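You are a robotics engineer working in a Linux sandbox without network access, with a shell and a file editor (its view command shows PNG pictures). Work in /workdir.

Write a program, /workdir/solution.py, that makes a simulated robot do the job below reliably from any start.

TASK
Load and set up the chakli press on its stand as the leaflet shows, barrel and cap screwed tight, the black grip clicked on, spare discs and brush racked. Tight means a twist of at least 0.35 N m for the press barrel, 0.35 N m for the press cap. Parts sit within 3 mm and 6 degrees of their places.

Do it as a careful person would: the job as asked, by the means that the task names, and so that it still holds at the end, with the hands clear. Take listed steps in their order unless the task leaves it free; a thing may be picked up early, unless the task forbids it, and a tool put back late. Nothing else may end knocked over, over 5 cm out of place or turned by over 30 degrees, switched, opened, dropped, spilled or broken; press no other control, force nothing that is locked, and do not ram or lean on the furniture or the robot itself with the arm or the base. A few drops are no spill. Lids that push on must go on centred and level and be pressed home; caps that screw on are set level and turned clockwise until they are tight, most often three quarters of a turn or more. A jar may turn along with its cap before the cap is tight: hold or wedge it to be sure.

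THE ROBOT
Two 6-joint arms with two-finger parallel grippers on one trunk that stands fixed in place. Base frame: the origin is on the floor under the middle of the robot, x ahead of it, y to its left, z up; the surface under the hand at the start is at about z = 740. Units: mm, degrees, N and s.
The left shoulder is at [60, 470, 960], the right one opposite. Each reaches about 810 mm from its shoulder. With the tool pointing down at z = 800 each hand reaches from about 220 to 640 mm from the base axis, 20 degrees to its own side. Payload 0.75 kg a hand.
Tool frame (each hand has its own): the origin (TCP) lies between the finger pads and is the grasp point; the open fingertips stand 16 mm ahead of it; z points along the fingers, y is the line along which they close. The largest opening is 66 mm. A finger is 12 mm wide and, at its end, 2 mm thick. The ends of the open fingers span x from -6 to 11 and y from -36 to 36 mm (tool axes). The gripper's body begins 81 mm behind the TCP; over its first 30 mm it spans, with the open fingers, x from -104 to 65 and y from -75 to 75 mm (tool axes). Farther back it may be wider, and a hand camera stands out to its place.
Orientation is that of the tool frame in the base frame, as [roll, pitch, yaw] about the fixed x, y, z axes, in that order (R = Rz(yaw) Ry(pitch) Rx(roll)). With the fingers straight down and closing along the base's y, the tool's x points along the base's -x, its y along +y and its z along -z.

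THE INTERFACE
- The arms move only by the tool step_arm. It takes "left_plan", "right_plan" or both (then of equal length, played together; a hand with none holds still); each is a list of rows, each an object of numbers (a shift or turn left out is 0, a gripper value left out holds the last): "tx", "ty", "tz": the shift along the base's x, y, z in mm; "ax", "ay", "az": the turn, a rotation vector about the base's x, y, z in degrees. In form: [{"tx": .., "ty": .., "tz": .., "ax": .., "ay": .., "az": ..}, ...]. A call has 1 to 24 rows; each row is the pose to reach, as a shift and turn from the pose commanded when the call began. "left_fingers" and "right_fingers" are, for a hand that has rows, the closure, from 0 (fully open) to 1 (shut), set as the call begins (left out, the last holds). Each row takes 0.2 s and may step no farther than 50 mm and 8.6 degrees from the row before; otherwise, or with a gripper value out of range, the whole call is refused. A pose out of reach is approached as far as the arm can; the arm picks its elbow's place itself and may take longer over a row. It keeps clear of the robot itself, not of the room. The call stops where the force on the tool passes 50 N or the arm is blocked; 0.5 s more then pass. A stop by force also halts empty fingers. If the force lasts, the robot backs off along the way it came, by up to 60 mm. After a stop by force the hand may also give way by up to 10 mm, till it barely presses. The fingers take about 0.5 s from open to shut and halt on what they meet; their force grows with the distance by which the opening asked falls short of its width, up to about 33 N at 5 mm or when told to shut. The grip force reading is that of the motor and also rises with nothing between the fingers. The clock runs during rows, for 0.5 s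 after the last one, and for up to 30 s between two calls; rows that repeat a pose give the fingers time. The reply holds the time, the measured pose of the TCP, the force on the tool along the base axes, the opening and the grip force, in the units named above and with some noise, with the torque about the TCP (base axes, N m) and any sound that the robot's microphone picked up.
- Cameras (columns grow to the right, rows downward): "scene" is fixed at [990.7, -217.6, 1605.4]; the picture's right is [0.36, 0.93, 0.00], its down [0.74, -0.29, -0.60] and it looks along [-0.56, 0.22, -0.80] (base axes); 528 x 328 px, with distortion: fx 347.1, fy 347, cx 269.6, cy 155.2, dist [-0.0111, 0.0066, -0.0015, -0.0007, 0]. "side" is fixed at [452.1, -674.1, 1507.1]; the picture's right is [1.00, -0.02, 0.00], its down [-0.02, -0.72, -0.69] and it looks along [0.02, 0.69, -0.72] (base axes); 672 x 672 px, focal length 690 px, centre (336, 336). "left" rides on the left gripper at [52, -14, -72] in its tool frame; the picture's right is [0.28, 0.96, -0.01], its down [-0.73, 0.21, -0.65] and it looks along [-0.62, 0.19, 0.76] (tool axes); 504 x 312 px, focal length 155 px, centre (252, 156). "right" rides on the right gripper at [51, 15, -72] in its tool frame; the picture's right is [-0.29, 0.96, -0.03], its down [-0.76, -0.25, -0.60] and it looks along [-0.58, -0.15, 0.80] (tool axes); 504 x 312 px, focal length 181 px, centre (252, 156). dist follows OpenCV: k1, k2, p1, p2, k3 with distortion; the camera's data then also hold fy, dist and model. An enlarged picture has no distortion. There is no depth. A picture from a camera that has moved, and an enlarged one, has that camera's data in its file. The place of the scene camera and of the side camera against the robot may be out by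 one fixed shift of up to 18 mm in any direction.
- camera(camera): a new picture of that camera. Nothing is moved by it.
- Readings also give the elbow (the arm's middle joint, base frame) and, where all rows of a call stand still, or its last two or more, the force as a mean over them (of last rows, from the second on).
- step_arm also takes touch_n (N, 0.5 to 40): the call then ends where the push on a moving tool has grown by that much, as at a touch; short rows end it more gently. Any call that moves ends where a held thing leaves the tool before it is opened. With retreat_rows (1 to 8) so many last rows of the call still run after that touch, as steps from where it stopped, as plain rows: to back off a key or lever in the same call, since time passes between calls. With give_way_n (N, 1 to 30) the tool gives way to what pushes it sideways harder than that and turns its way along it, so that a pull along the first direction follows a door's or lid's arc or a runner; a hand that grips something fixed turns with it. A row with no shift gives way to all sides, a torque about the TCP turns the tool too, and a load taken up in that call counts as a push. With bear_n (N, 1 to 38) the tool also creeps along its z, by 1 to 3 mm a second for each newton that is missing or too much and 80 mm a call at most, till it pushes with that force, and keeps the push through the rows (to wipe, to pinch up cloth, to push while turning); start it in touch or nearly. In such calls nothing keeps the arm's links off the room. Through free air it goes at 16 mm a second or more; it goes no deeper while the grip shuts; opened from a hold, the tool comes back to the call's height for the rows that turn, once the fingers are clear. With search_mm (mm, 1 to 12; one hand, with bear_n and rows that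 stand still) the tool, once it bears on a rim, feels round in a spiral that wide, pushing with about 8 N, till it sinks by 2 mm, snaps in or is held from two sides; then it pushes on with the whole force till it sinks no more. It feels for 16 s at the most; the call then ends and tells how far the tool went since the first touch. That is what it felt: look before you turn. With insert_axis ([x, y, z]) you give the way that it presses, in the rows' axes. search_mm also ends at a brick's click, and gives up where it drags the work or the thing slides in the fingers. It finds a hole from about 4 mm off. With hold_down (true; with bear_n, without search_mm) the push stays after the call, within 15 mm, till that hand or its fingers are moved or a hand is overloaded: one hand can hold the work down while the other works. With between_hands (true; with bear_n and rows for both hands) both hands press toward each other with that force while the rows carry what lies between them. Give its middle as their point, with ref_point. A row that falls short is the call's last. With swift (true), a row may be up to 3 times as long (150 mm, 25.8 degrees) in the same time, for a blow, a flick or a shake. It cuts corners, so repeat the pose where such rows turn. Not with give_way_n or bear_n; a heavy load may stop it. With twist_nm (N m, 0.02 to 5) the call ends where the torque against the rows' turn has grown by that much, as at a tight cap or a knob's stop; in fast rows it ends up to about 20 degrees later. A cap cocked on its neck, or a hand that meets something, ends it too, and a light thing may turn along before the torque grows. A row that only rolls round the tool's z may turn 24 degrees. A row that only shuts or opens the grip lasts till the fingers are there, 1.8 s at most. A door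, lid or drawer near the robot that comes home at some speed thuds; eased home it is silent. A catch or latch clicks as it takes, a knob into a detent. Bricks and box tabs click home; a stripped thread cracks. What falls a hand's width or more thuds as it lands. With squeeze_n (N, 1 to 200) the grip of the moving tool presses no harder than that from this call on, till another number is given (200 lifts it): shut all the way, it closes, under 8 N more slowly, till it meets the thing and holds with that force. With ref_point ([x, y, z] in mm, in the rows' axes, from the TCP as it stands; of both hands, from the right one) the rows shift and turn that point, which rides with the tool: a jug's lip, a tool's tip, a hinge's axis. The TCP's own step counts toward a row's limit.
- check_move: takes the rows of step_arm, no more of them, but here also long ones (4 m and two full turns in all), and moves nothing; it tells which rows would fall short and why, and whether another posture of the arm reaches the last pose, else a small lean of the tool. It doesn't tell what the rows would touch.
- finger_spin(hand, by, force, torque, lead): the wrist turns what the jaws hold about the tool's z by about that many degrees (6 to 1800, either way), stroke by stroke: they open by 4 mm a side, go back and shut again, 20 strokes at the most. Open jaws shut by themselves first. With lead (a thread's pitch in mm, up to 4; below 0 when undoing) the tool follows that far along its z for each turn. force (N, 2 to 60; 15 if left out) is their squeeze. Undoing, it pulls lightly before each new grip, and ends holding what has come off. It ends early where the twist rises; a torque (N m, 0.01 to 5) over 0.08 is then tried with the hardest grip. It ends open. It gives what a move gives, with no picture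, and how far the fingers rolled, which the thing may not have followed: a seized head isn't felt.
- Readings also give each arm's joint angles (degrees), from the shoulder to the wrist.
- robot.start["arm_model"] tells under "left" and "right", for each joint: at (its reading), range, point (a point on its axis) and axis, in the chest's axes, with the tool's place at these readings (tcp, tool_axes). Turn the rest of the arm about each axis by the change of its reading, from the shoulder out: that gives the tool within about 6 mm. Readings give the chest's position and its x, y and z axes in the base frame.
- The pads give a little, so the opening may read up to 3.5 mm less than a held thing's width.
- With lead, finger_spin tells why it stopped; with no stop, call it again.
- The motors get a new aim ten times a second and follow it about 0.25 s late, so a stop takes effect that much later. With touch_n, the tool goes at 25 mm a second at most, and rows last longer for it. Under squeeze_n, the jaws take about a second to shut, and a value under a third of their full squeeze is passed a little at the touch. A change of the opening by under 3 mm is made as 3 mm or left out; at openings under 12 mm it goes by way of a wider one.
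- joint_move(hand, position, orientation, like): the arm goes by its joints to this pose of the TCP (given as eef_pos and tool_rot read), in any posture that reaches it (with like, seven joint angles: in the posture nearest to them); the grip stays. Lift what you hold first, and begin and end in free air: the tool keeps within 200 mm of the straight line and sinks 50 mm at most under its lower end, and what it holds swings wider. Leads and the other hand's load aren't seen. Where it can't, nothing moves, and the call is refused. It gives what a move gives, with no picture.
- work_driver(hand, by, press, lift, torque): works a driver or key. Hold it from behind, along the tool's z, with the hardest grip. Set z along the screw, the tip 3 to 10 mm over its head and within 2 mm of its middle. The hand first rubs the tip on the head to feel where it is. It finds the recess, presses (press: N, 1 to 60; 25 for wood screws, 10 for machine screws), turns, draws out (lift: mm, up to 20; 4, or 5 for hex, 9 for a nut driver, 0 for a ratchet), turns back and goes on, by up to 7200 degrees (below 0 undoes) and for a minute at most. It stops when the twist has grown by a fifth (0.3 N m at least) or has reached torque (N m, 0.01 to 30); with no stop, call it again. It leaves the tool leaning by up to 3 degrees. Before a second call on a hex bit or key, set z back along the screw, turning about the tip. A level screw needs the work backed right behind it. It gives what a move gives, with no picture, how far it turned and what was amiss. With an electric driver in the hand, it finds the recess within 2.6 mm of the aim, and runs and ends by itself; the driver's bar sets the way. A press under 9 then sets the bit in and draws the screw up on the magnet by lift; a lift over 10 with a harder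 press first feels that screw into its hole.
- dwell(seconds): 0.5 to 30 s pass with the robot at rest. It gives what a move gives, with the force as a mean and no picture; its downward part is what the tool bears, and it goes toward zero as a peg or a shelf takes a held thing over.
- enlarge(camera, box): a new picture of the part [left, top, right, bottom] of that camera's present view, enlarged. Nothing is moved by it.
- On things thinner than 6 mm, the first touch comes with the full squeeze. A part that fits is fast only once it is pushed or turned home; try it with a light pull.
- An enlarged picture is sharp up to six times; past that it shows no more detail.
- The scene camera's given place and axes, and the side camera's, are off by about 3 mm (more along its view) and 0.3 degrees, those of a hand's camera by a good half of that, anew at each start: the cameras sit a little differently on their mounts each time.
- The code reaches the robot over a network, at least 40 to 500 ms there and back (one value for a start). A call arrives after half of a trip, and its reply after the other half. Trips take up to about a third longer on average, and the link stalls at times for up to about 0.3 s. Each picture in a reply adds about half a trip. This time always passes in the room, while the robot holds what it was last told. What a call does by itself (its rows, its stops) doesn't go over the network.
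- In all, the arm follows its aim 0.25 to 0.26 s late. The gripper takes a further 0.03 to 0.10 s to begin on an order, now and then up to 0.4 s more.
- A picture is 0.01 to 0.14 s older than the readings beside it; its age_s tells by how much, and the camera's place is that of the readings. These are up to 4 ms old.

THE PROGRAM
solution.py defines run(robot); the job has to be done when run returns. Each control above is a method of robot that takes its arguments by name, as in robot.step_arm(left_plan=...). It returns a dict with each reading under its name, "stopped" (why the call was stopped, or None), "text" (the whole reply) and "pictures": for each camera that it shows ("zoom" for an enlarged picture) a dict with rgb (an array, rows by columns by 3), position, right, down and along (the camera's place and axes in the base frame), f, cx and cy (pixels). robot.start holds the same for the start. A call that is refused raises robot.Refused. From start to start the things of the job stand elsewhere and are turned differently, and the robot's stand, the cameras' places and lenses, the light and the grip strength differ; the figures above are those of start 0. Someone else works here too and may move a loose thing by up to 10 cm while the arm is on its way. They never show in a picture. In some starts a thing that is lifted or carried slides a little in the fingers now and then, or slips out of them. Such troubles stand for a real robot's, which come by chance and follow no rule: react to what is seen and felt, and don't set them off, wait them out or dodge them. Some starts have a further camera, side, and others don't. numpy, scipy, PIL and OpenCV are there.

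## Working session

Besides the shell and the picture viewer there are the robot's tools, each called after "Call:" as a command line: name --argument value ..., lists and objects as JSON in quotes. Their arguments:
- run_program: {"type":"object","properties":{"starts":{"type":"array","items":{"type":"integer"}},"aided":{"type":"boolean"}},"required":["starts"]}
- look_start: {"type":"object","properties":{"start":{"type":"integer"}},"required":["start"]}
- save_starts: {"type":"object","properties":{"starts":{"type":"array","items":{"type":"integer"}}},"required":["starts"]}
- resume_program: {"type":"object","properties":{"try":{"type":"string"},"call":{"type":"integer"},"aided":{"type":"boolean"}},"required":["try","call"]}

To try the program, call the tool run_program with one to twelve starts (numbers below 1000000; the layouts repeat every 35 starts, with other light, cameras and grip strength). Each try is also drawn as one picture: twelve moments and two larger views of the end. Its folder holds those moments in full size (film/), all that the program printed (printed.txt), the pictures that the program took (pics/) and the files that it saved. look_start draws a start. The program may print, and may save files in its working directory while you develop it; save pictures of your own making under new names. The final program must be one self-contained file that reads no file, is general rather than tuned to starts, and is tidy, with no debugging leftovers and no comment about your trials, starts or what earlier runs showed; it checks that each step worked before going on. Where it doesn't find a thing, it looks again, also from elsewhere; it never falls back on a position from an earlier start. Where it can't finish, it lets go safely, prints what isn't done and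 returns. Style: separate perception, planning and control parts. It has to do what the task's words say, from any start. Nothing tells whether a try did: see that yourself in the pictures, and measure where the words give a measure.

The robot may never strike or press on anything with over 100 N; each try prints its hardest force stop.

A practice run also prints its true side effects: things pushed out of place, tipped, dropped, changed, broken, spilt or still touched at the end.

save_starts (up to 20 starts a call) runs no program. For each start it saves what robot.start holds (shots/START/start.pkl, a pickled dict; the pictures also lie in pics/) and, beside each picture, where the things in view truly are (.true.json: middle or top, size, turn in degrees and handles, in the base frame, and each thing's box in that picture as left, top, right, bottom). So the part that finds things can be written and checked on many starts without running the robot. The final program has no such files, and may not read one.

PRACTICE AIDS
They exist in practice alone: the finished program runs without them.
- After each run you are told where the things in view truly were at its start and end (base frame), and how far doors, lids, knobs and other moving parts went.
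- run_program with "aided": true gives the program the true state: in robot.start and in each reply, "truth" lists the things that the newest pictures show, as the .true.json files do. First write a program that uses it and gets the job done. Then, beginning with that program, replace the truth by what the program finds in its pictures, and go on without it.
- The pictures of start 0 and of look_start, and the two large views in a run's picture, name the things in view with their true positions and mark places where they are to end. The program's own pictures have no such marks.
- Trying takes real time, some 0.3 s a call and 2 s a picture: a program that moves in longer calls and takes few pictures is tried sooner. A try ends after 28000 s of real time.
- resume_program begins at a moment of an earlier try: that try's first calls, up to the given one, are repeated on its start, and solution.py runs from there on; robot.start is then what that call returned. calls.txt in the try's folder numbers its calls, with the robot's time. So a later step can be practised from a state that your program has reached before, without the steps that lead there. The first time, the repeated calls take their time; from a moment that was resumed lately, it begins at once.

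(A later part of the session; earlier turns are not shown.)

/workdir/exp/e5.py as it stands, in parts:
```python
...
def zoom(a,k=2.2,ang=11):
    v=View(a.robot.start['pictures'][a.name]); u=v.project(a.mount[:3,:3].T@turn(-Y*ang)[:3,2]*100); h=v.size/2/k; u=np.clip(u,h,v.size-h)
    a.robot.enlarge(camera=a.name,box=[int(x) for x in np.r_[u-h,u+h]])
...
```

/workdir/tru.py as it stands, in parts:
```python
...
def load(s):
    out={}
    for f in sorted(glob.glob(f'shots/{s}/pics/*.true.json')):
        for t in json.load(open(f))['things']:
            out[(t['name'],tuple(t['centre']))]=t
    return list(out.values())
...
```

```bash
cd /workdir; cat src/i_looking.py; ls runs/063_start280 runs/063_start280/film; ls runs/063_start280/pics | wc -l
```

```text
# ============================================================================ control: moving and looking

# from where the stand is seen to calibrate an arm: distance, yaw and lean
CALIBRATION_STATIONS = [(400, 0, 40), (260, 0, 0), (240, 80, 0), (240, 155, 0),
                        (230, 0, 30), (240, -80, 0), (240, -155, 0)]


class Scout:
    """Moves the hands through free air and keeps the scene up to date with their cameras."""

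    def __init__(self, robot):
        self.arms = [Arm(robot, name) for name in ("left", "right")]
        self.scene = self.planner = self.active = None

    def travel(self, arm, goal, speed=200):
        """Bring a tool to a pose, with the other arm out of the way."""
        if self.active is not arm:
            self.park()
            arm.jump(arm.chain.solve(parking(arm)))     # a stop of either arm resets the commands of both
            self.active = arm
        path = np.linspace(arm.q, arm.chain.solve(goal), 20)
        if self.planner:
            rise, path = self.planner.route(arm, goal)
            if len(rise) > 1:
                arm.follow(rise, speed, rest=0)     # in a call of its own, or the soft joints would cut the corner
        arm.follow(path, speed)
        if not arm.command_known or length((arm.pose - goal)[:3, 3]) > 9:
            say("resync", arm.command_known, difference(arm.pose, goal))  # DEV
            arm.jump(path[-1])

    def park(self):
        if self.active:
            arm = self.active
            self.travel(arm, parking(arm))
            if arm.load:
                arm.load.pose = arm.pose @ inverse(arm.grasp)
            self.active = None

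    def view_from(self, arm, pose, points=None, margin=0):
        self.travel(arm, pose)
        return arm.look(points, margin)

    def get_bearings(self):
        """Calibrate both arms on the stand, then find everything else."""
        for arm in self.arms:
            arm.jump(arm.chain.solve(parking(arm)))
        for _ in range(3):
            calibration = Calibration(self.arms)
            if all(self.calibrate(arm, calibration) for arm in self.arms):
                break
        else:
            raise Stuck("the stand was not found")
        note("cal", calibration.stand, calibration.scale, {a.name: (a.offsets, a.mount) for a in self.arms})  # DEV
        views = self.survey()
        self.scene = Scene(calibration.stand, calibration.scale)
        self.scene.chart(views)
        self.planner = Planner(self.scene, self.arms)
        note("survey", None)  # DEV
        if not self.recognise(views, anyhow=False):
            self.find_missing()
        self.scene.note_holders()
        note("scene", self.scene.boards, self.scene.edge, [p.pose for p in self.scene.parts])  # DEV

    def calibrate(self, arm, calibration):
        def add_view(point, distance, yaw, lean, margin):
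            pose = viewpoint(arm, point, distance, yaw, lean)
            if pose is not None:
                calibration.add_stand(arm, self.view_from(arm, pose, point, margin))

        self.travel(arm, shift([480, arm.side * 400, 930]) @ DOWN)
        views = []
        for gap in (20, WIDEST):
            arm.set_gap(gap)
            views.append(arm.look(arm.pose[:3, 3], gap / 2 + 14))
        calibration.add_fingers(arm, views)
        for y, yaw in ((0, 40), (120, 0), (-120, 70)):
            if calibration.stand is None:
                add_view(np.array([460, y, TABLE_ROUGHLY]), 380, yaw * arm.side, 0, 190)
        if calibration.stand is None:
            return False
        for station in CALIBRATION_STATIONS:
            add_view(calibration.stand[:3, 3], *station, 115)
        return calibration.review(arm)

    def survey(self, yaw=0):
        """Pictures of the whole table from above."""
        views = []
        for arm in sorted(self.arms, key=lambda arm: arm is not self.active):
            for y, rows in ((140, (280, 400, 520, 640)), (420, (640, 520, 400, 280))):
                for x in rows:
                    spot = np.array([x, y * arm.side, TABLE_ROUGHLY + 20])
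                    pose = viewpoint(arm, spot, 360, yaw - heading(spot - arm.chain.shoulder))
                    if pose is not None:
                        views.append(self.view_from(arm, pose, spot, 135))
        return views

    def handier(self, point, bonus=0):
        """The empty hand that is nearer to a point, with a bonus (mm) for the one that is at work."""
        return min((arm for arm in self.arms if not arm.load),
                   key=lambda arm: length(point - arm.chain.shoulder) - bonus * (arm is self.active))

    def inspect(self, *parts):
        """See the stand, and parts on it from two sides or four. Tells whether all show about where they should."""
        for afresh in (False, True):
            options = [(*self.planner.vantages(arm, parts[0], afresh), arm) for arm in self.arms]
            _, poses, arm = min(options, key=lambda option: option[0] - 12 * ((option[2] is self.active) != afresh))
            views = []
            for pose in poses:
                self.travel(arm, pose)
                if not views and not self.check_stand(arm):
                    raise Mishap("the stand has moved")
                views.append([arm.look(np.vstack(part.solids()), 8) for part in parts])
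            finds = [self.scene.refine(part, own, tips=(5, 10, 22)) for part, own in zip(parts, zip(*views))]
            if finds and all(found.good for found in finds):
                for part, found in zip(parts, finds):
                    part.pose = found.pose
                return True
        return False

    def views_of(self, point, distance, stations, margin):
        """Pictures of a point from several (yaw, lean)."""
        arm = self.handier(point, 120)
        poses = [viewpoint(arm, point, distance, *station) for station in stations]
        return [self.view_from(arm, pose, point, margin) for pose in poses if pose is not None]

    def recognise(self, views, anyhow, **area):
        """Find missing parts in pictures, and in close ones of doubtful finds. Tells whether none is missing now."""
        scene = self.scene
        for leeway in range(2 + anyhow):
            offers = scene.offers(views, leeway, **area)
            for _ in range(3):
                doubtful = [part for part, found in scene.adopt(offers) if anyhow or found.evidence < 9]
                close = [view for part in sorted(doubtful, key=lambda part: part.centre[1])
                         for view in self.confirm(part, anyhow)]
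                if close:
                    offers += scene.offers(close, 0, **area)
        return not scene.missing()

    def confirm(self, part, anyhow):
        """Take close pictures of a part that was found from afar; if it does not show in them, it is missing again.

        Any thin line looks like a disc seen edge on, so only those pictures of a disc count that show its face.
        """
        scene, disc = self.scene, part.kind is DISC
        close = self.views_of(part.centre, 220, [(0, 0, 28), (0, 0, -28), (70, 25)] if disc else [(0, 0), (70, 25)], 60)
        if anyhow:
            scene.reconsider(part, close)
        views = [view for view in close
                 if not disc or abs(unit(view.pose[:3, 3] - part.centre) @ part.pose[:3, 2]) > 0.25]
        found = scene.refine(part, views, 8) if views else Match(part.pose)
        found.score += part.kind.ragged
        shows = found.evidence > 1.7 and found.shown > 90 * len(views) and scene.plausible(part, found)
        part.pose = part.settled(found.pose) if shows else None
        return close

    def find_missing(self, fell_at=None):
        """Search for the parts whose place is not known: where they fell or their fellows are, then all over."""
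        scene, fell = self.scene, fell_at is not None
        hints = [fell_at] if fell else [part.centre for part in scene.known() if part.kind is scene.missing()[0].kind]
        if hints:
            x, y, _ = np.median(hints, axis=0)
            views = [view for step in ((-70, 0), (0, 70), (70, 0), (0, -70)) for view in
                     self.views_of(np.array([x + step[0], y + step[1], scene.table + 20]), 330, [(0, 0)], 130)]
            if self.recognise(views, anyhow=fell, area=(x - 160, x + 160, y - 160, y + 160)):
                return
        for yaw, anyhow in ((40, fell), (-40, fell), (80, True)):
            if self.recognise(self.survey(yaw), anyhow):
                return
        raise Stuck("not found: " + ", ".join(part.name for part in scene.missing()))

    def refind(self, part, near=None):
        near = part.centre if near is None else near
        part.pose, part.mounted = None, False
        self.find_missing(near)

    def see_stand(self, view, reach):
        """Bring the stand's pose up to date from a picture. Tells whether it showed there."""
        scene = self.scene
        blockers = [(part.shape, part.pose) for part in scene.neighbours(scene.stand)]
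        pose, fit = fit_in_view(view, scene.stand.shape, scene.stand.pose, [reach, reach, 1.5, 0, 0, reach / 2],
                                reach, blockers)
        show("stand", [Contour(view, scene.stand.shape, inverse(view.pose) @ pose, [(s, inverse(view.pose) @ p, .8) for s, p in blockers])], f"{fit.score:.2f}")  # DEV
        say("  see stand", fit.score, fit.counts, fit.unknowns[[0, 1, 2, 5]])  # DEV
        if fit.score < 0.5 or fit.counts[0] < 50:
            return False
        scene.move_stand(pose)
        return True

    def check_stand(self, arm):
        """See the stand from where a hand is, else from farther off. Tells whether it is about where it was."""
        stand, before, here = self.scene.stand, self.scene.stand.pose, arm.pose
        seen = self.see_stand(arm.look(np.vstack(stand.solids())), 8)
        if not seen:
            self.refind_stand()
        stayed = stand.offset(stand.pose, before)[0] < 10
        if stayed and not seen:
            self.travel(arm, here, 120)
        return stayed

    def refind_stand(self):
        """Find the stand from afar. Its outline is alike both ways round, so it is taken to have turned least."""
        scene, before = self.scene, self.scene.stand.pose
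        for station in ((0, 0), (70, 10), (-70, 10)):
            for view in self.views_of(before[:3, 3], 380, [station], 190):
                if self.see_stand(view, 25):
                    return
                change = inverse(before) @ spot_stand(view, scene.stand.shape)[0]
                scene.move_stand(before @ shift([*change[:2, 3], 0]) @ turn(Z * wrap(heading(change[:, 0]), 180)))
                if self.see_stand(view, 25):
                    return
                scene.move_stand(before)
        raise Stuck("the stand was not found")
runs/063_start280:
calls.txt
film
film.png
pics
printed.txt
solution.py

runs/063_start280/film:
00_0s.png
01_58s.png
02_102s.png
03_181s.png
04_286s.png
05_448s.png
06_623s.png
07_859s.png
08_1061s.png
09_1309s.png
10_1532s.png
11_1844s.png
552
```

```bash
cd /workdir; cat runs/063_start280/printed.txt; wc -l runs/063_start280/calls.txt; grep -n -i "twist" runs/063_start280/calls.txt | cut -c1-200 | head -60; sed -n 1,5p runs/063_start280/calls.txt | cut -c1-300
```

```text
Stopped, because the cap is tight short of its seat. Not done: cap, black grip, brush.
953 runs/063_start280/calls.txt
1 2.4 s joint_move
2 4.4 s joint_move
3 5.4 s joint_move
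4 8.2 s step_arm
5 9.6 s step_arm
```

View /workdir/runs/063_start280/film.png

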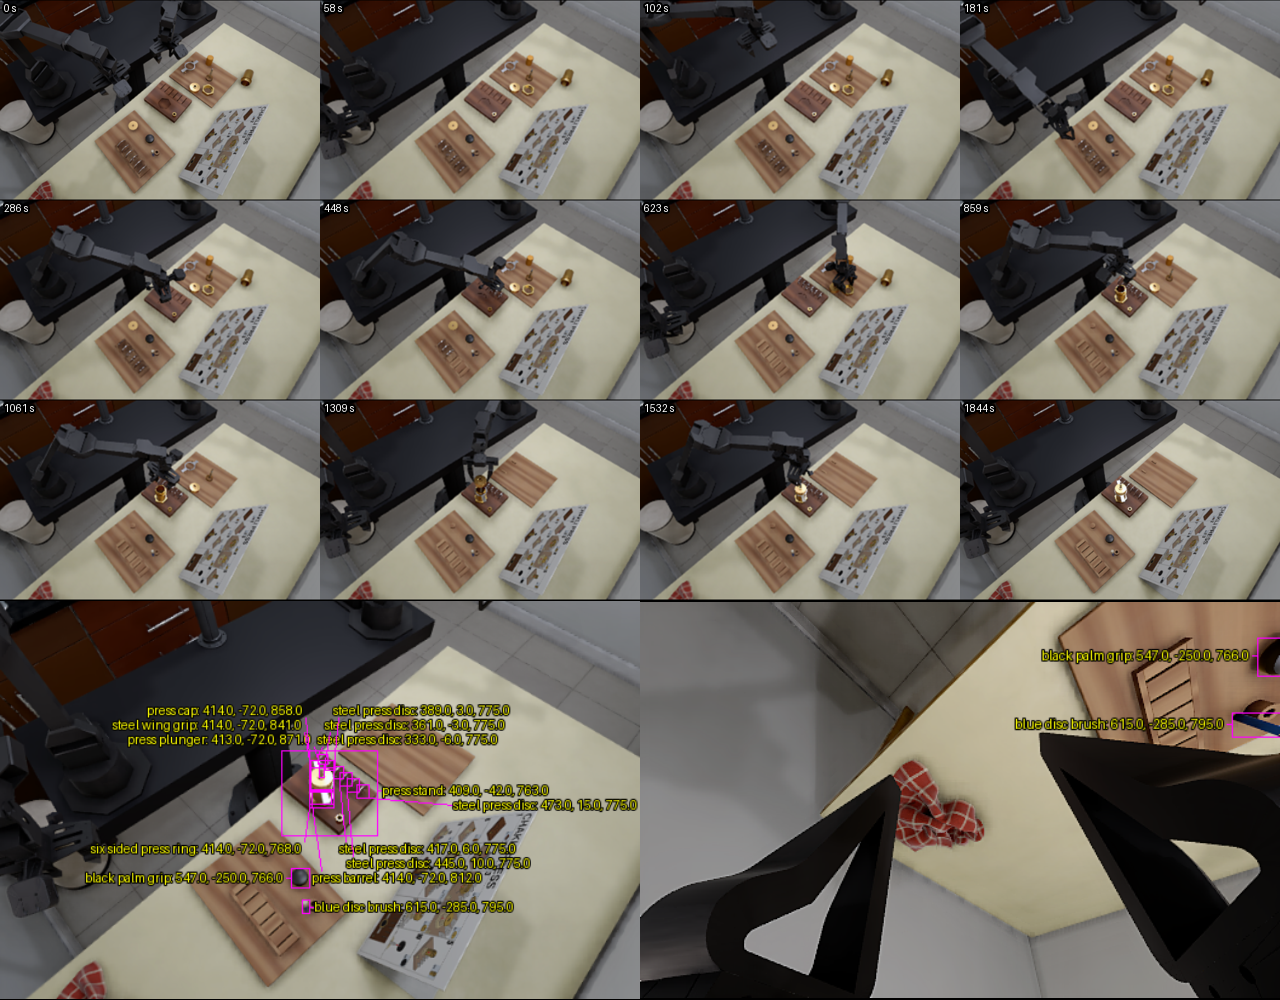

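```bash
cd /workdir; ls runs/063_start280/pics | grep -v json | tail -5; grep -c enlarge runs/063_start280/calls.txt; cat > exp/mo.py <<'E'
import sys, glob, cv2, numpy as np
run, a, b = sys.argv[1], float(sys.argv[2]), float(sys.argv[3])
calls = [l.split() for l in open(run + "/calls.txt")]
en = [c for c in calls if c[3] == "enlarge"]
pics = sorted(p for p in glob.glob(run + "/pics/*zoom*") if not p.endswith("json"))
print(len(en), len(pics))
tiles = []
for c, p in zip(en, pics):
    if a <= float(c[1]) <= b:
        im = cv2.imread(p); s = 200 / max(im.shape[:2]); im = cv2.resize(im, None, fx=s, fy=s, interpolation=cv2.INTER_AREA)
        t = np.zeros((200, 200, 3), np.uint8); t[:im.shape[0], :im.shape[1]] = im
        cv2.putText(t, f"{c[0]} {c[1]}", (3, 14), 0, .5, (0, 255, 0), 1); tiles.append(t)
while len(tiles) % 8: tiles.append(np.zeros((200, 200, 3), np.uint8))
cv2.imwrite("v/a.jpg", np.vstack([np.hstack(tiles[i:i + 8]) for i in range(0, len(tiles), 8)]))
print(len(tiles))
E
python exp/mo.py runs/063_start280 1200 1560
```

```text
974_zoom.png
976_zoom.png
977_zoom.png
980_zoom.png
982_zoom.png
272
272 272
48
```

View /workdir/v/a.jpg

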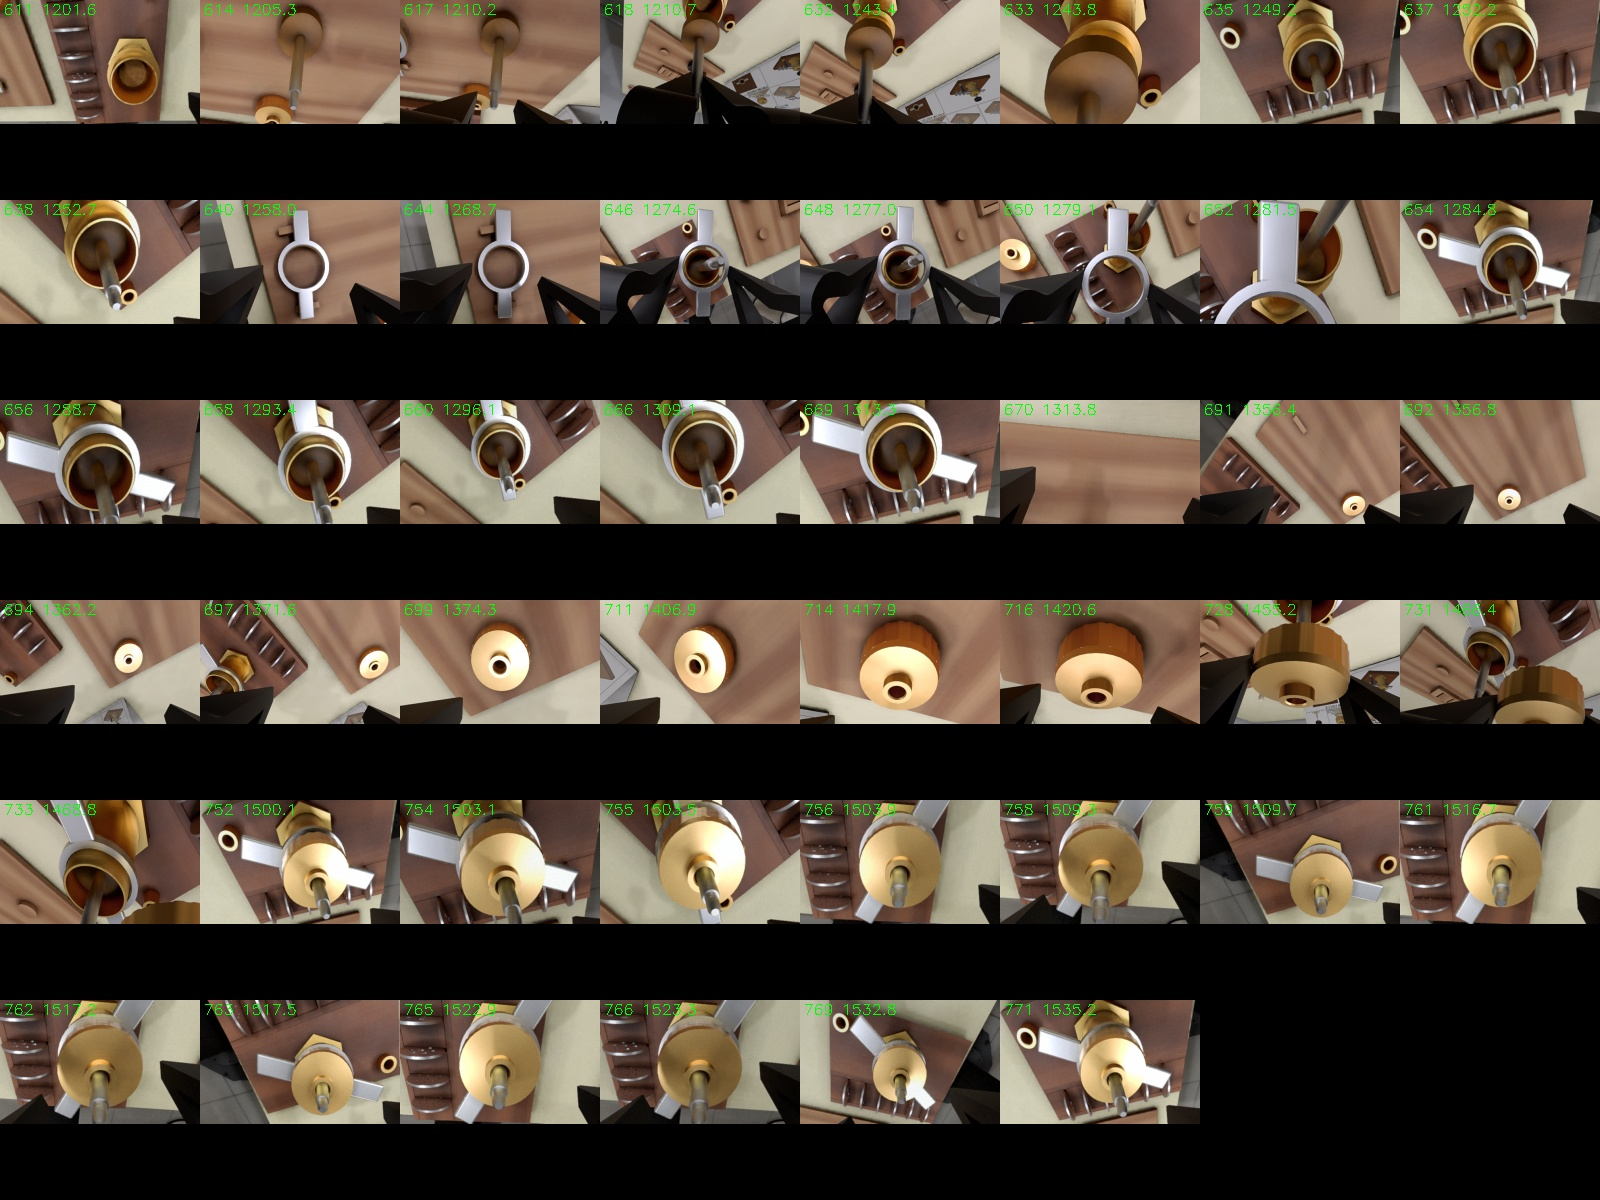

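```bash
cd /workdir; ls runs/063_start280/pics | grep -v json | sed -n '175,230p' | tr '\n' ' '; echo; sed -n '725,800p' runs/063_start280/calls.txt | awk '{printf "%s:%s:%s ", $1,$2,substr($4,1,4)}'
```

```text
651_zoom.png 653_zoom.png 659_zoom.png 661_zoom.png 667_zoom.png 670_zoom.png 673_zoom.png 674_zoom.png 689_zoom.png 690_zoom.png 692_zoom.png 694_zoom.png 695_zoom.png 697_zoom.png 701_zoom.png 703_zoom.png 705_zoom.png 707_zoom.png 709_zoom.png 711_zoom.png 713_zoom.png 715_zoom.png 717_zoom.png 724_zoom.png 727_zoom.png 728_zoom.png 749_zoom.png 750_zoom.png 752_zoom.png 755_zoom.png 757_zoom.png 770_zoom.png 773_zoom.png 775_zoom.png 788_zoom.png 791_zoom.png 793_zoom.png 812_zoom.png 814_zoom.png 815_zoom.png 816_zoom.png 818_zoom.png 819_zoom.png 821_zoom.png 822_zoom.png 823_zoom.png 825_zoom.png 826_zoom.png 830_zoom.png 832_zoom.png 851_zoom.png 853_zoom.png 854_zoom.png 855_zoom.png 857_zoom.png 858_zoom.png 
725:1450.6:step 726:1452.8:step 727:1455.0:step 728:1455.2:enla 729:1460.8:step 730:1466.1:step 731:1466.4:enla 732:1468.6:step 733:1468.8:enla 734:1471.3:step 735:1473.2:step 736:1475.0:step 737:1476.2:step 738:1482.3:step 739:1483.5:step 740:1484.7:step 741:1485.9:step 742:1487.0:step 743:1488.2:step 744:1489.4:step 745:1490.6:step 746:1491.8:step 747:1493.3:step 748:1495.5:step 749:1496.7:step 750:1498.8:step 751:1499.8:join 752:1500.1:enla 753:1502.8:step 754:1503.1:enla 755:1503.5:enla 756:1503.9:enla 757:1509.0:step 758:1509.3:enla 759:1509.7:enla 760:1516.4:step 761:1516.7:enla 762:1517.2:enla 763:1517.5:enla 764:1522.6:step 765:1522.9:enla 766:1523.3:enla 767:1528.5:step 768:1532.5:step 769:1532.8:enla 770:1535.0:step 771:1535.2:enla 772:1537.7:step 773:1539.7:step 774:1541.5:step 775:1542.7:step 776:1544.1:step 777:1545.3:step 778:1546.4:step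 779:1547.6:step 780:1548.8:step 781:1549.9:step 782:1551.1:step 783:1552.2:step 784:1553.4:step 785:1555.0:step 786:1557.1:step 787:1558.3:step 788:1560.5:step 789:1561.5:join 790:1561.7:enla 791:1566.6:step 792:1566.9:enla 793:1567.4:enla 794:1567.8:enla 795:1572.9:step 796:1573.1:enla 797:1573.5:enla 798:1580.3:step 799:1580.6:enla 800:1581.1:enla 
```

```bash
cd /workdir; python - <<'E'
import json,glob
for n in (788,791,793,812,814,815,816,818,819,821,822,823,825,826,830,832):
    d=json.load(open(f"runs/063_start280/pics/{n}_zoom.json")); print(n,{k:d[k] for k in d if k in("position","f")})
E
python exp/mo.py runs/063_start280 1290 1504
```

```text
788 {'position': [413.4, -15.2, 1015.8], 'f': 439.6}
791 {'position': [459.7, -52.7, 1011.7], 'f': 548.4}
793 {'position': [460.2, -51.4, 970.2], 'f': 446.7}
812 {'position': [436.6, -112.3, 1021.4], 'f': 382.0}
814 {'position': [426.7, -144.5, 1010.4], 'f': 457.8}
815 {'position': [426.7, -144.5, 1010.4], 'f': 602.1}
816 {'position': [426.7, -144.5, 1010.4], 'f': 588.7}
818 {'position': [336.9, -41.5, 1008.6], 'f': 600.5}
819 {'position': [336.9, -41.5, 1008.6], 'f': 494.4}
821 {'position': [451.6, -132.8, 1011.7], 'f': 446.7}
822 {'position': [451.6, -132.8, 1011.7], 'f': 595.6}
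823 {'position': [451.6, -132.8, 1011.7], 'f': 577.0}
825 {'position': [332.6, -68.0, 1008.5], 'f': 602.1}
826 {'position': [332.6, -68.0, 1008.5], 'f': 457.8}
830 {'position': [460.6, -52.1, 1014.6], 'f': 565.2}
832 {'position': [458.8, -50.9, 969.7], 'f': 445.2}
272 272
24
```

View /workdir/v/a.jpg

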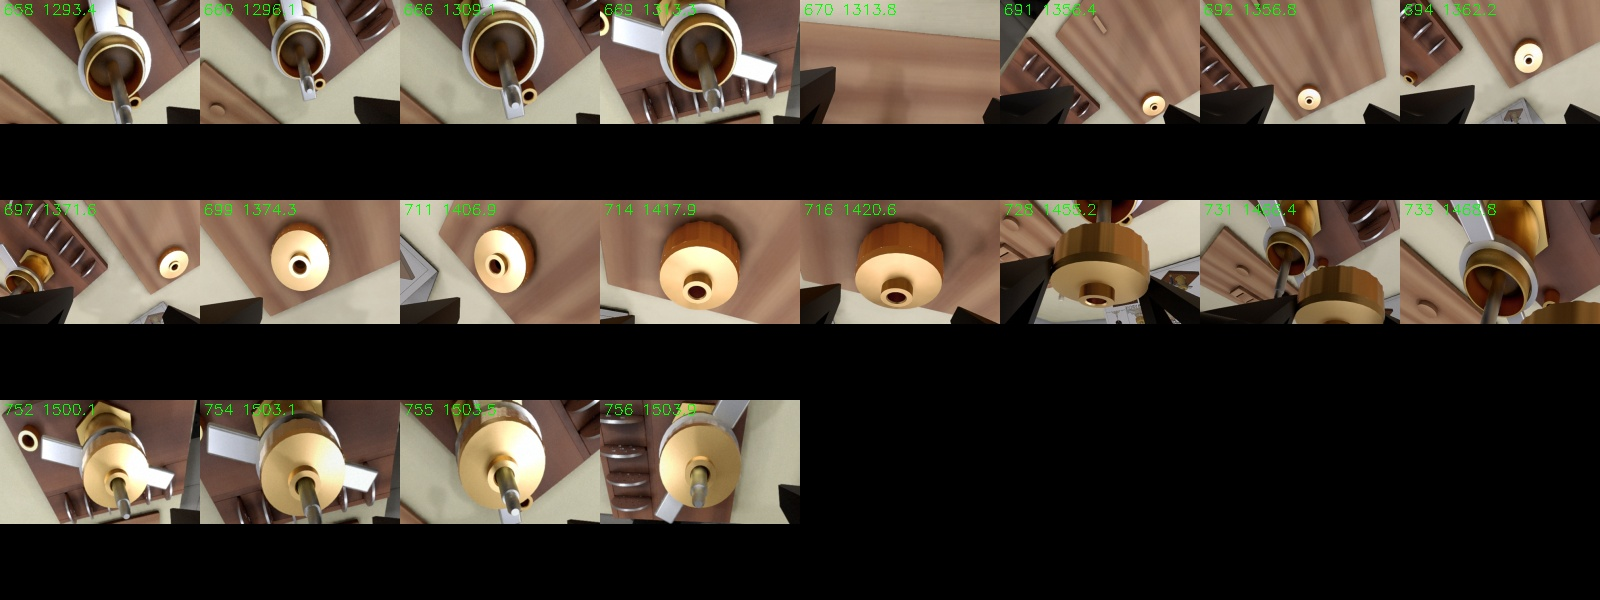

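```bash
cd /workdir; sed -i 's|pics = sorted(p for p in glob.glob(run + "/pics/\*zoom\*") if not p.endswith("json"))|pics = sorted((p for p in glob.glob(run + "/pics/*zoom*") if not p.endswith("json")), key=lambda p: int(p.split("/")[-1].split("_")[0]))|; s|np.zeros((200, 200, 3), np.uint8)|np.zeros((125, 200, 3), np.uint8)|g' exp/mo.py; python exp/mo.py runs/063_start280 1190 1540;  sed -n '660,752p' runs/063_start280/calls.txt | awk '{printf "%s:%s:%s ", $1,$2,substr($4,1,1)}'
```

```text
272 272
48
660:1296.1:e 661:1298.3:s 662:1300.6:s 663:1302.4:s 664:1304.0:s 665:1308.8:s 666:1309.1:e 667:1310.9:s 668:1313.0:s 669:1313.3:e 670:1313.8:e 671:1316.3:s 672:1318.3:s 673:1320.3:s 674:1321.9:s 675:1323.4:s 676:1324.6:s 677:1326.8:s 678:1328.2:s 679:1330.1:s 680:1331.7:s 681:1333.2:s 682:1335.4:s 683:1337.2:s 684:1338.4:s 685:1340.3:s 686:1342.5:s 687:1344.7:s 688:1350.0:s 689:1351.1:j 690:1356.1:s 691:1356.4:e 692:1356.8:e 693:1361.9:s 694:1362.2:e 695:1366.9:s 696:1371.3:s 697:1371.6:e 698:1374.0:s 699:1374.3:e 700:1376.7:s 701:1378.7:s 702:1380.5:s 703:1381.6:s 704:1388.4:s 705:1394.0:s 706:1399.6:s 707:1400.7:s 708:1402.3:s 709:1404.5:s 710:1406.6:s 711:1406.9:e 712:1412.5:s 713:1417.7:s 714:1417.9:e 715:1420.3:s 716:1420.6:e 717:1423.1:s 718:1425.0:s 719:1426.8:s 720:1428.0:s 721:1436.8:s 722:1442.3:s 723:1447.9:s 724:1449.1:s 725:1450.6:s 726:1452.8:s 727:1455.0:s 728:1455.2:e 729:1460.8:s 730:1466.1:s 731:1466.4:e 732:1468.6:s 733:1468.8:e 734:1471.3:s 735:1473.2:s 736:1475.0:s 737:1476.2:s 738:1482.3:s 739:1483.5:s 740:1484.7:s 741:1485.9:s 742:1487.0:s 743:1488.2:s 744:1489.4:s 745:1490.6:s 746:1491.8:s 747:1493.3:s 748:1495.5:s 749:1496.7:s 750:1498.8:s 751:1499.8:j 752:1500.1:e 
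```

View /workdir/v/a.jpg

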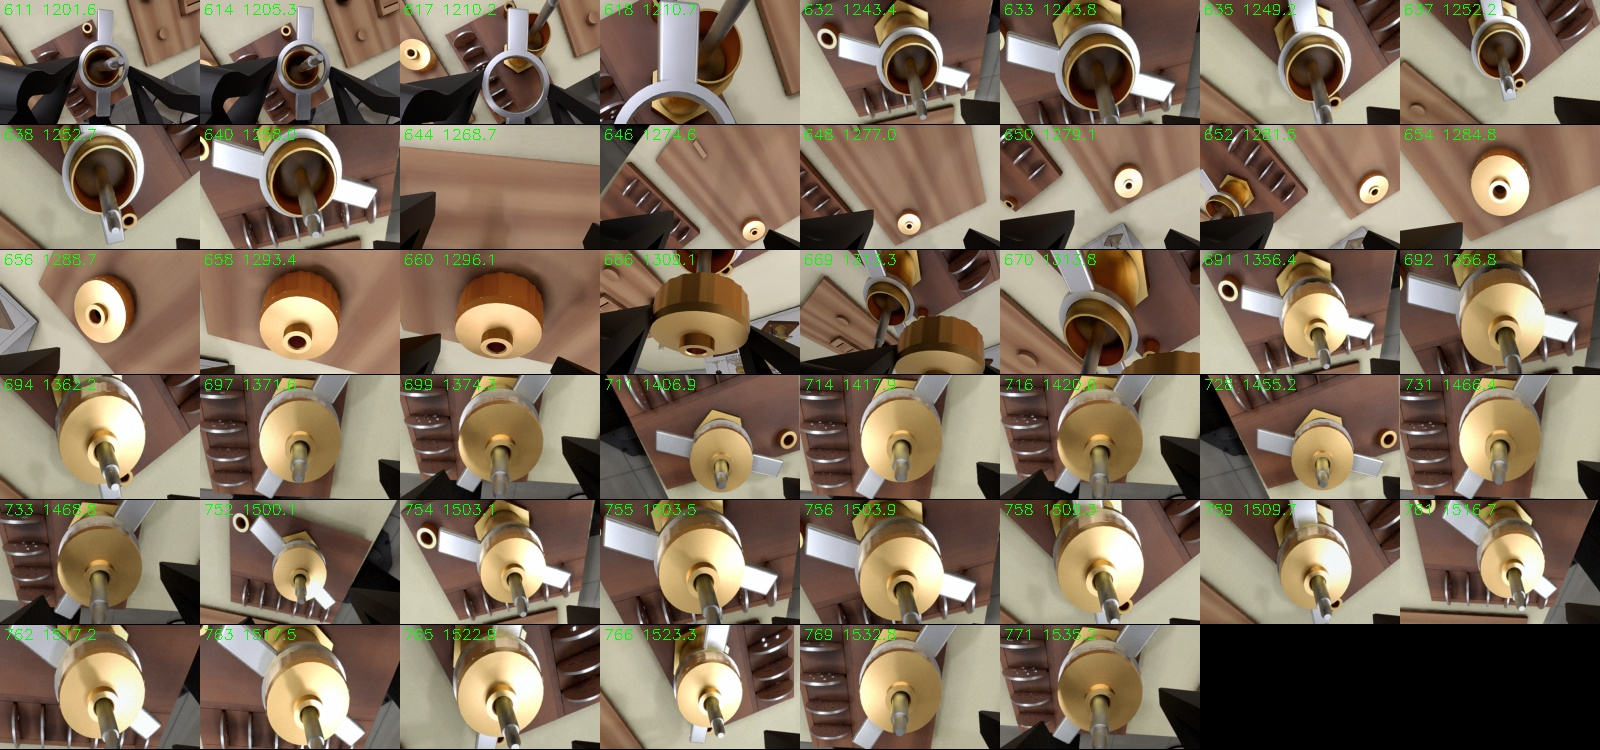

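```bash
cd /workdir; python - <<'E'
import json,glob,numpy as np
run="runs/063_start280"
calls=[l.split() for l in open(run+"/calls.txt")]
en=[c for c in calls if c[3]=="enlarge"]
js=sorted(glob.glob(run+"/pics/*zoom.json"),key=lambda p:int(p.split("/")[-1].split("_")[0]))
for c,p in zip(en,js):
    if 1170<float(c[1])<1260:
        d=json.load(open(p)); print(c[0],c[1],p.split("/")[-1],d["position"],np.round(np.degrees(np.arctan2(d["right"][1],d["right"][0]))) if "right" in d else d.keys())
E
sed -n '600,640p' runs/063_start280/calls.txt | awk '{printf "%s:%s:%s ", $1,$2,substr($4,1,1)}'; echo; grep -n "WING" src/b_models.py; grep -n "def offset" -A12 src/f_scene.py src/b_models.py;  grep -n "symmetries" src/b_models.py src/f_scene.py
```

```text
598 1172.9 653_zoom.json [339.1, -43.7, 1020.3] 56.0
603 1185.3 659_zoom.json [333.5, 164.4, 931.7] -6.0
605 1187.8 661_zoom.json [340.7, 174.5, 891.5] -3.0
611 1201.6 667_zoom.json [420.4, -53.9, 962.8] -109.0
614 1205.3 670_zoom.json [415.9, -50.1, 969.1] -110.0
617 1210.2 673_zoom.json [362.5, 2.8, 995.0] -111.0
618 1210.7 674_zoom.json [362.5, 2.8, 995.0] -111.0
632 1243.4 689_zoom.json [428.1, -144.1, 996.0] 176.0
633 1243.8 690_zoom.json [428.1, -144.1, 996.0] 176.0
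635 1249.2 692_zoom.json [337.8, -42.6, 992.5] 56.0
637 1252.2 694_zoom.json [338.1, -40.4, 1020.3] 56.0
638 1252.7 695_zoom.json [338.1, -40.4, 1020.3] 56.0
640 1258.0 697_zoom.json [428.1, -144.1, 1021.5] 175.0
600:1178.5:j 601:1183.7:s 602:1185.0:s 603:1185.3:e 604:1187.5:s 605:1187.8:e 606:1190.0:s 607:1192.4:s 608:1194.2:s 609:1195.8:s 610:1201.3:s 611:1201.6:e 612:1203.3:s 613:1205.0:s 614:1205.3:e 615:1207.4:s 616:1210.0:s 617:1210.2:e 618:1210.7:e 619:1212.5:s 620:1215.2:s 621:1217.0:s 622:1218.9:s 623:1220.9:s 624:1222.1:s 625:1223.7:s 626:1225.8:s 627:1228.0:s 628:1232.8:s 629:1237.2:s 630:1238.2:j 631:1243.1:s 632:1243.4:e 633:1243.8:e 634:1249.0:s 635:1249.2:e 636:1252.0:s 637:1252.2:e 638:1252.7:e 639:1257.8:s 640:1258.0:e 
174:BESIDE_WINGS = level(50, 70, 90, 110, 130)
190:WING = Kind("wing grip", wing_shape(), 180, True, [(0, 8), (0, 0)],
191:            holds((0, 0, 3), 60, 7, SLIGHT, BESIDE_WINGS) + holds((0, 0, 3), 60, 5, SLIGHT, BESIDE_WINGS, cost=1)
192:            + low_holds((0, 0, 0), 60, SLIGHT, BESIDE_WINGS), holder=(62, 1.5), blind_lean=27)
214:BY_WINGS_RING = holds((-2, 0, 3), 60, 4, (0, 10, 20))
src/f_scene.py:50:    def offset(self, pose, other):
src/f_scene.py-51-        """How far apart two poses of this part are, in mm and in degrees, its symmetries aside."""
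src/f_scene.py-52-        tilt = angle_between(pose[:3, 2], other[:3, 2])
src/f_scene.py-53-        angle = min(tilt, 180 - tilt) if self.kind.reversible else tilt
src/f_scene.py-54-        if self.kind.period:
src/f_scene.py-55-            angle = min(length(difference(alike, other)[3:]) for alike in pose @ self.symmetries)
src/f_scene.py-56-        return length(carry(pose - other, self.middle)), angle
src/f_scene.py-57-
src/f_scene.py-58-    def solids(self):
src/f_scene.py-59-        return [carry(self.pose, hull.corners) for hull, _ in self.shape.solids]
src/f_scene.py-60-
src/f_scene.py-61-    def screens(self, pose):
src/f_scene.py-62-        """The shape and pose of the holder that may hide its foot, if it stands as it does in one."""
src/f_scene.py:18:        self.symmetries = np.array([a @ b for b in flips for a in turns])
src/f_scene.py:51:        """How far apart two poses of this part are, in mm and in degrees, its symmetries aside."""
src/f_scene.py:55:            angle = min(length(difference(alike, other)[3:]) for alike in pose @ self.symmetries)
```

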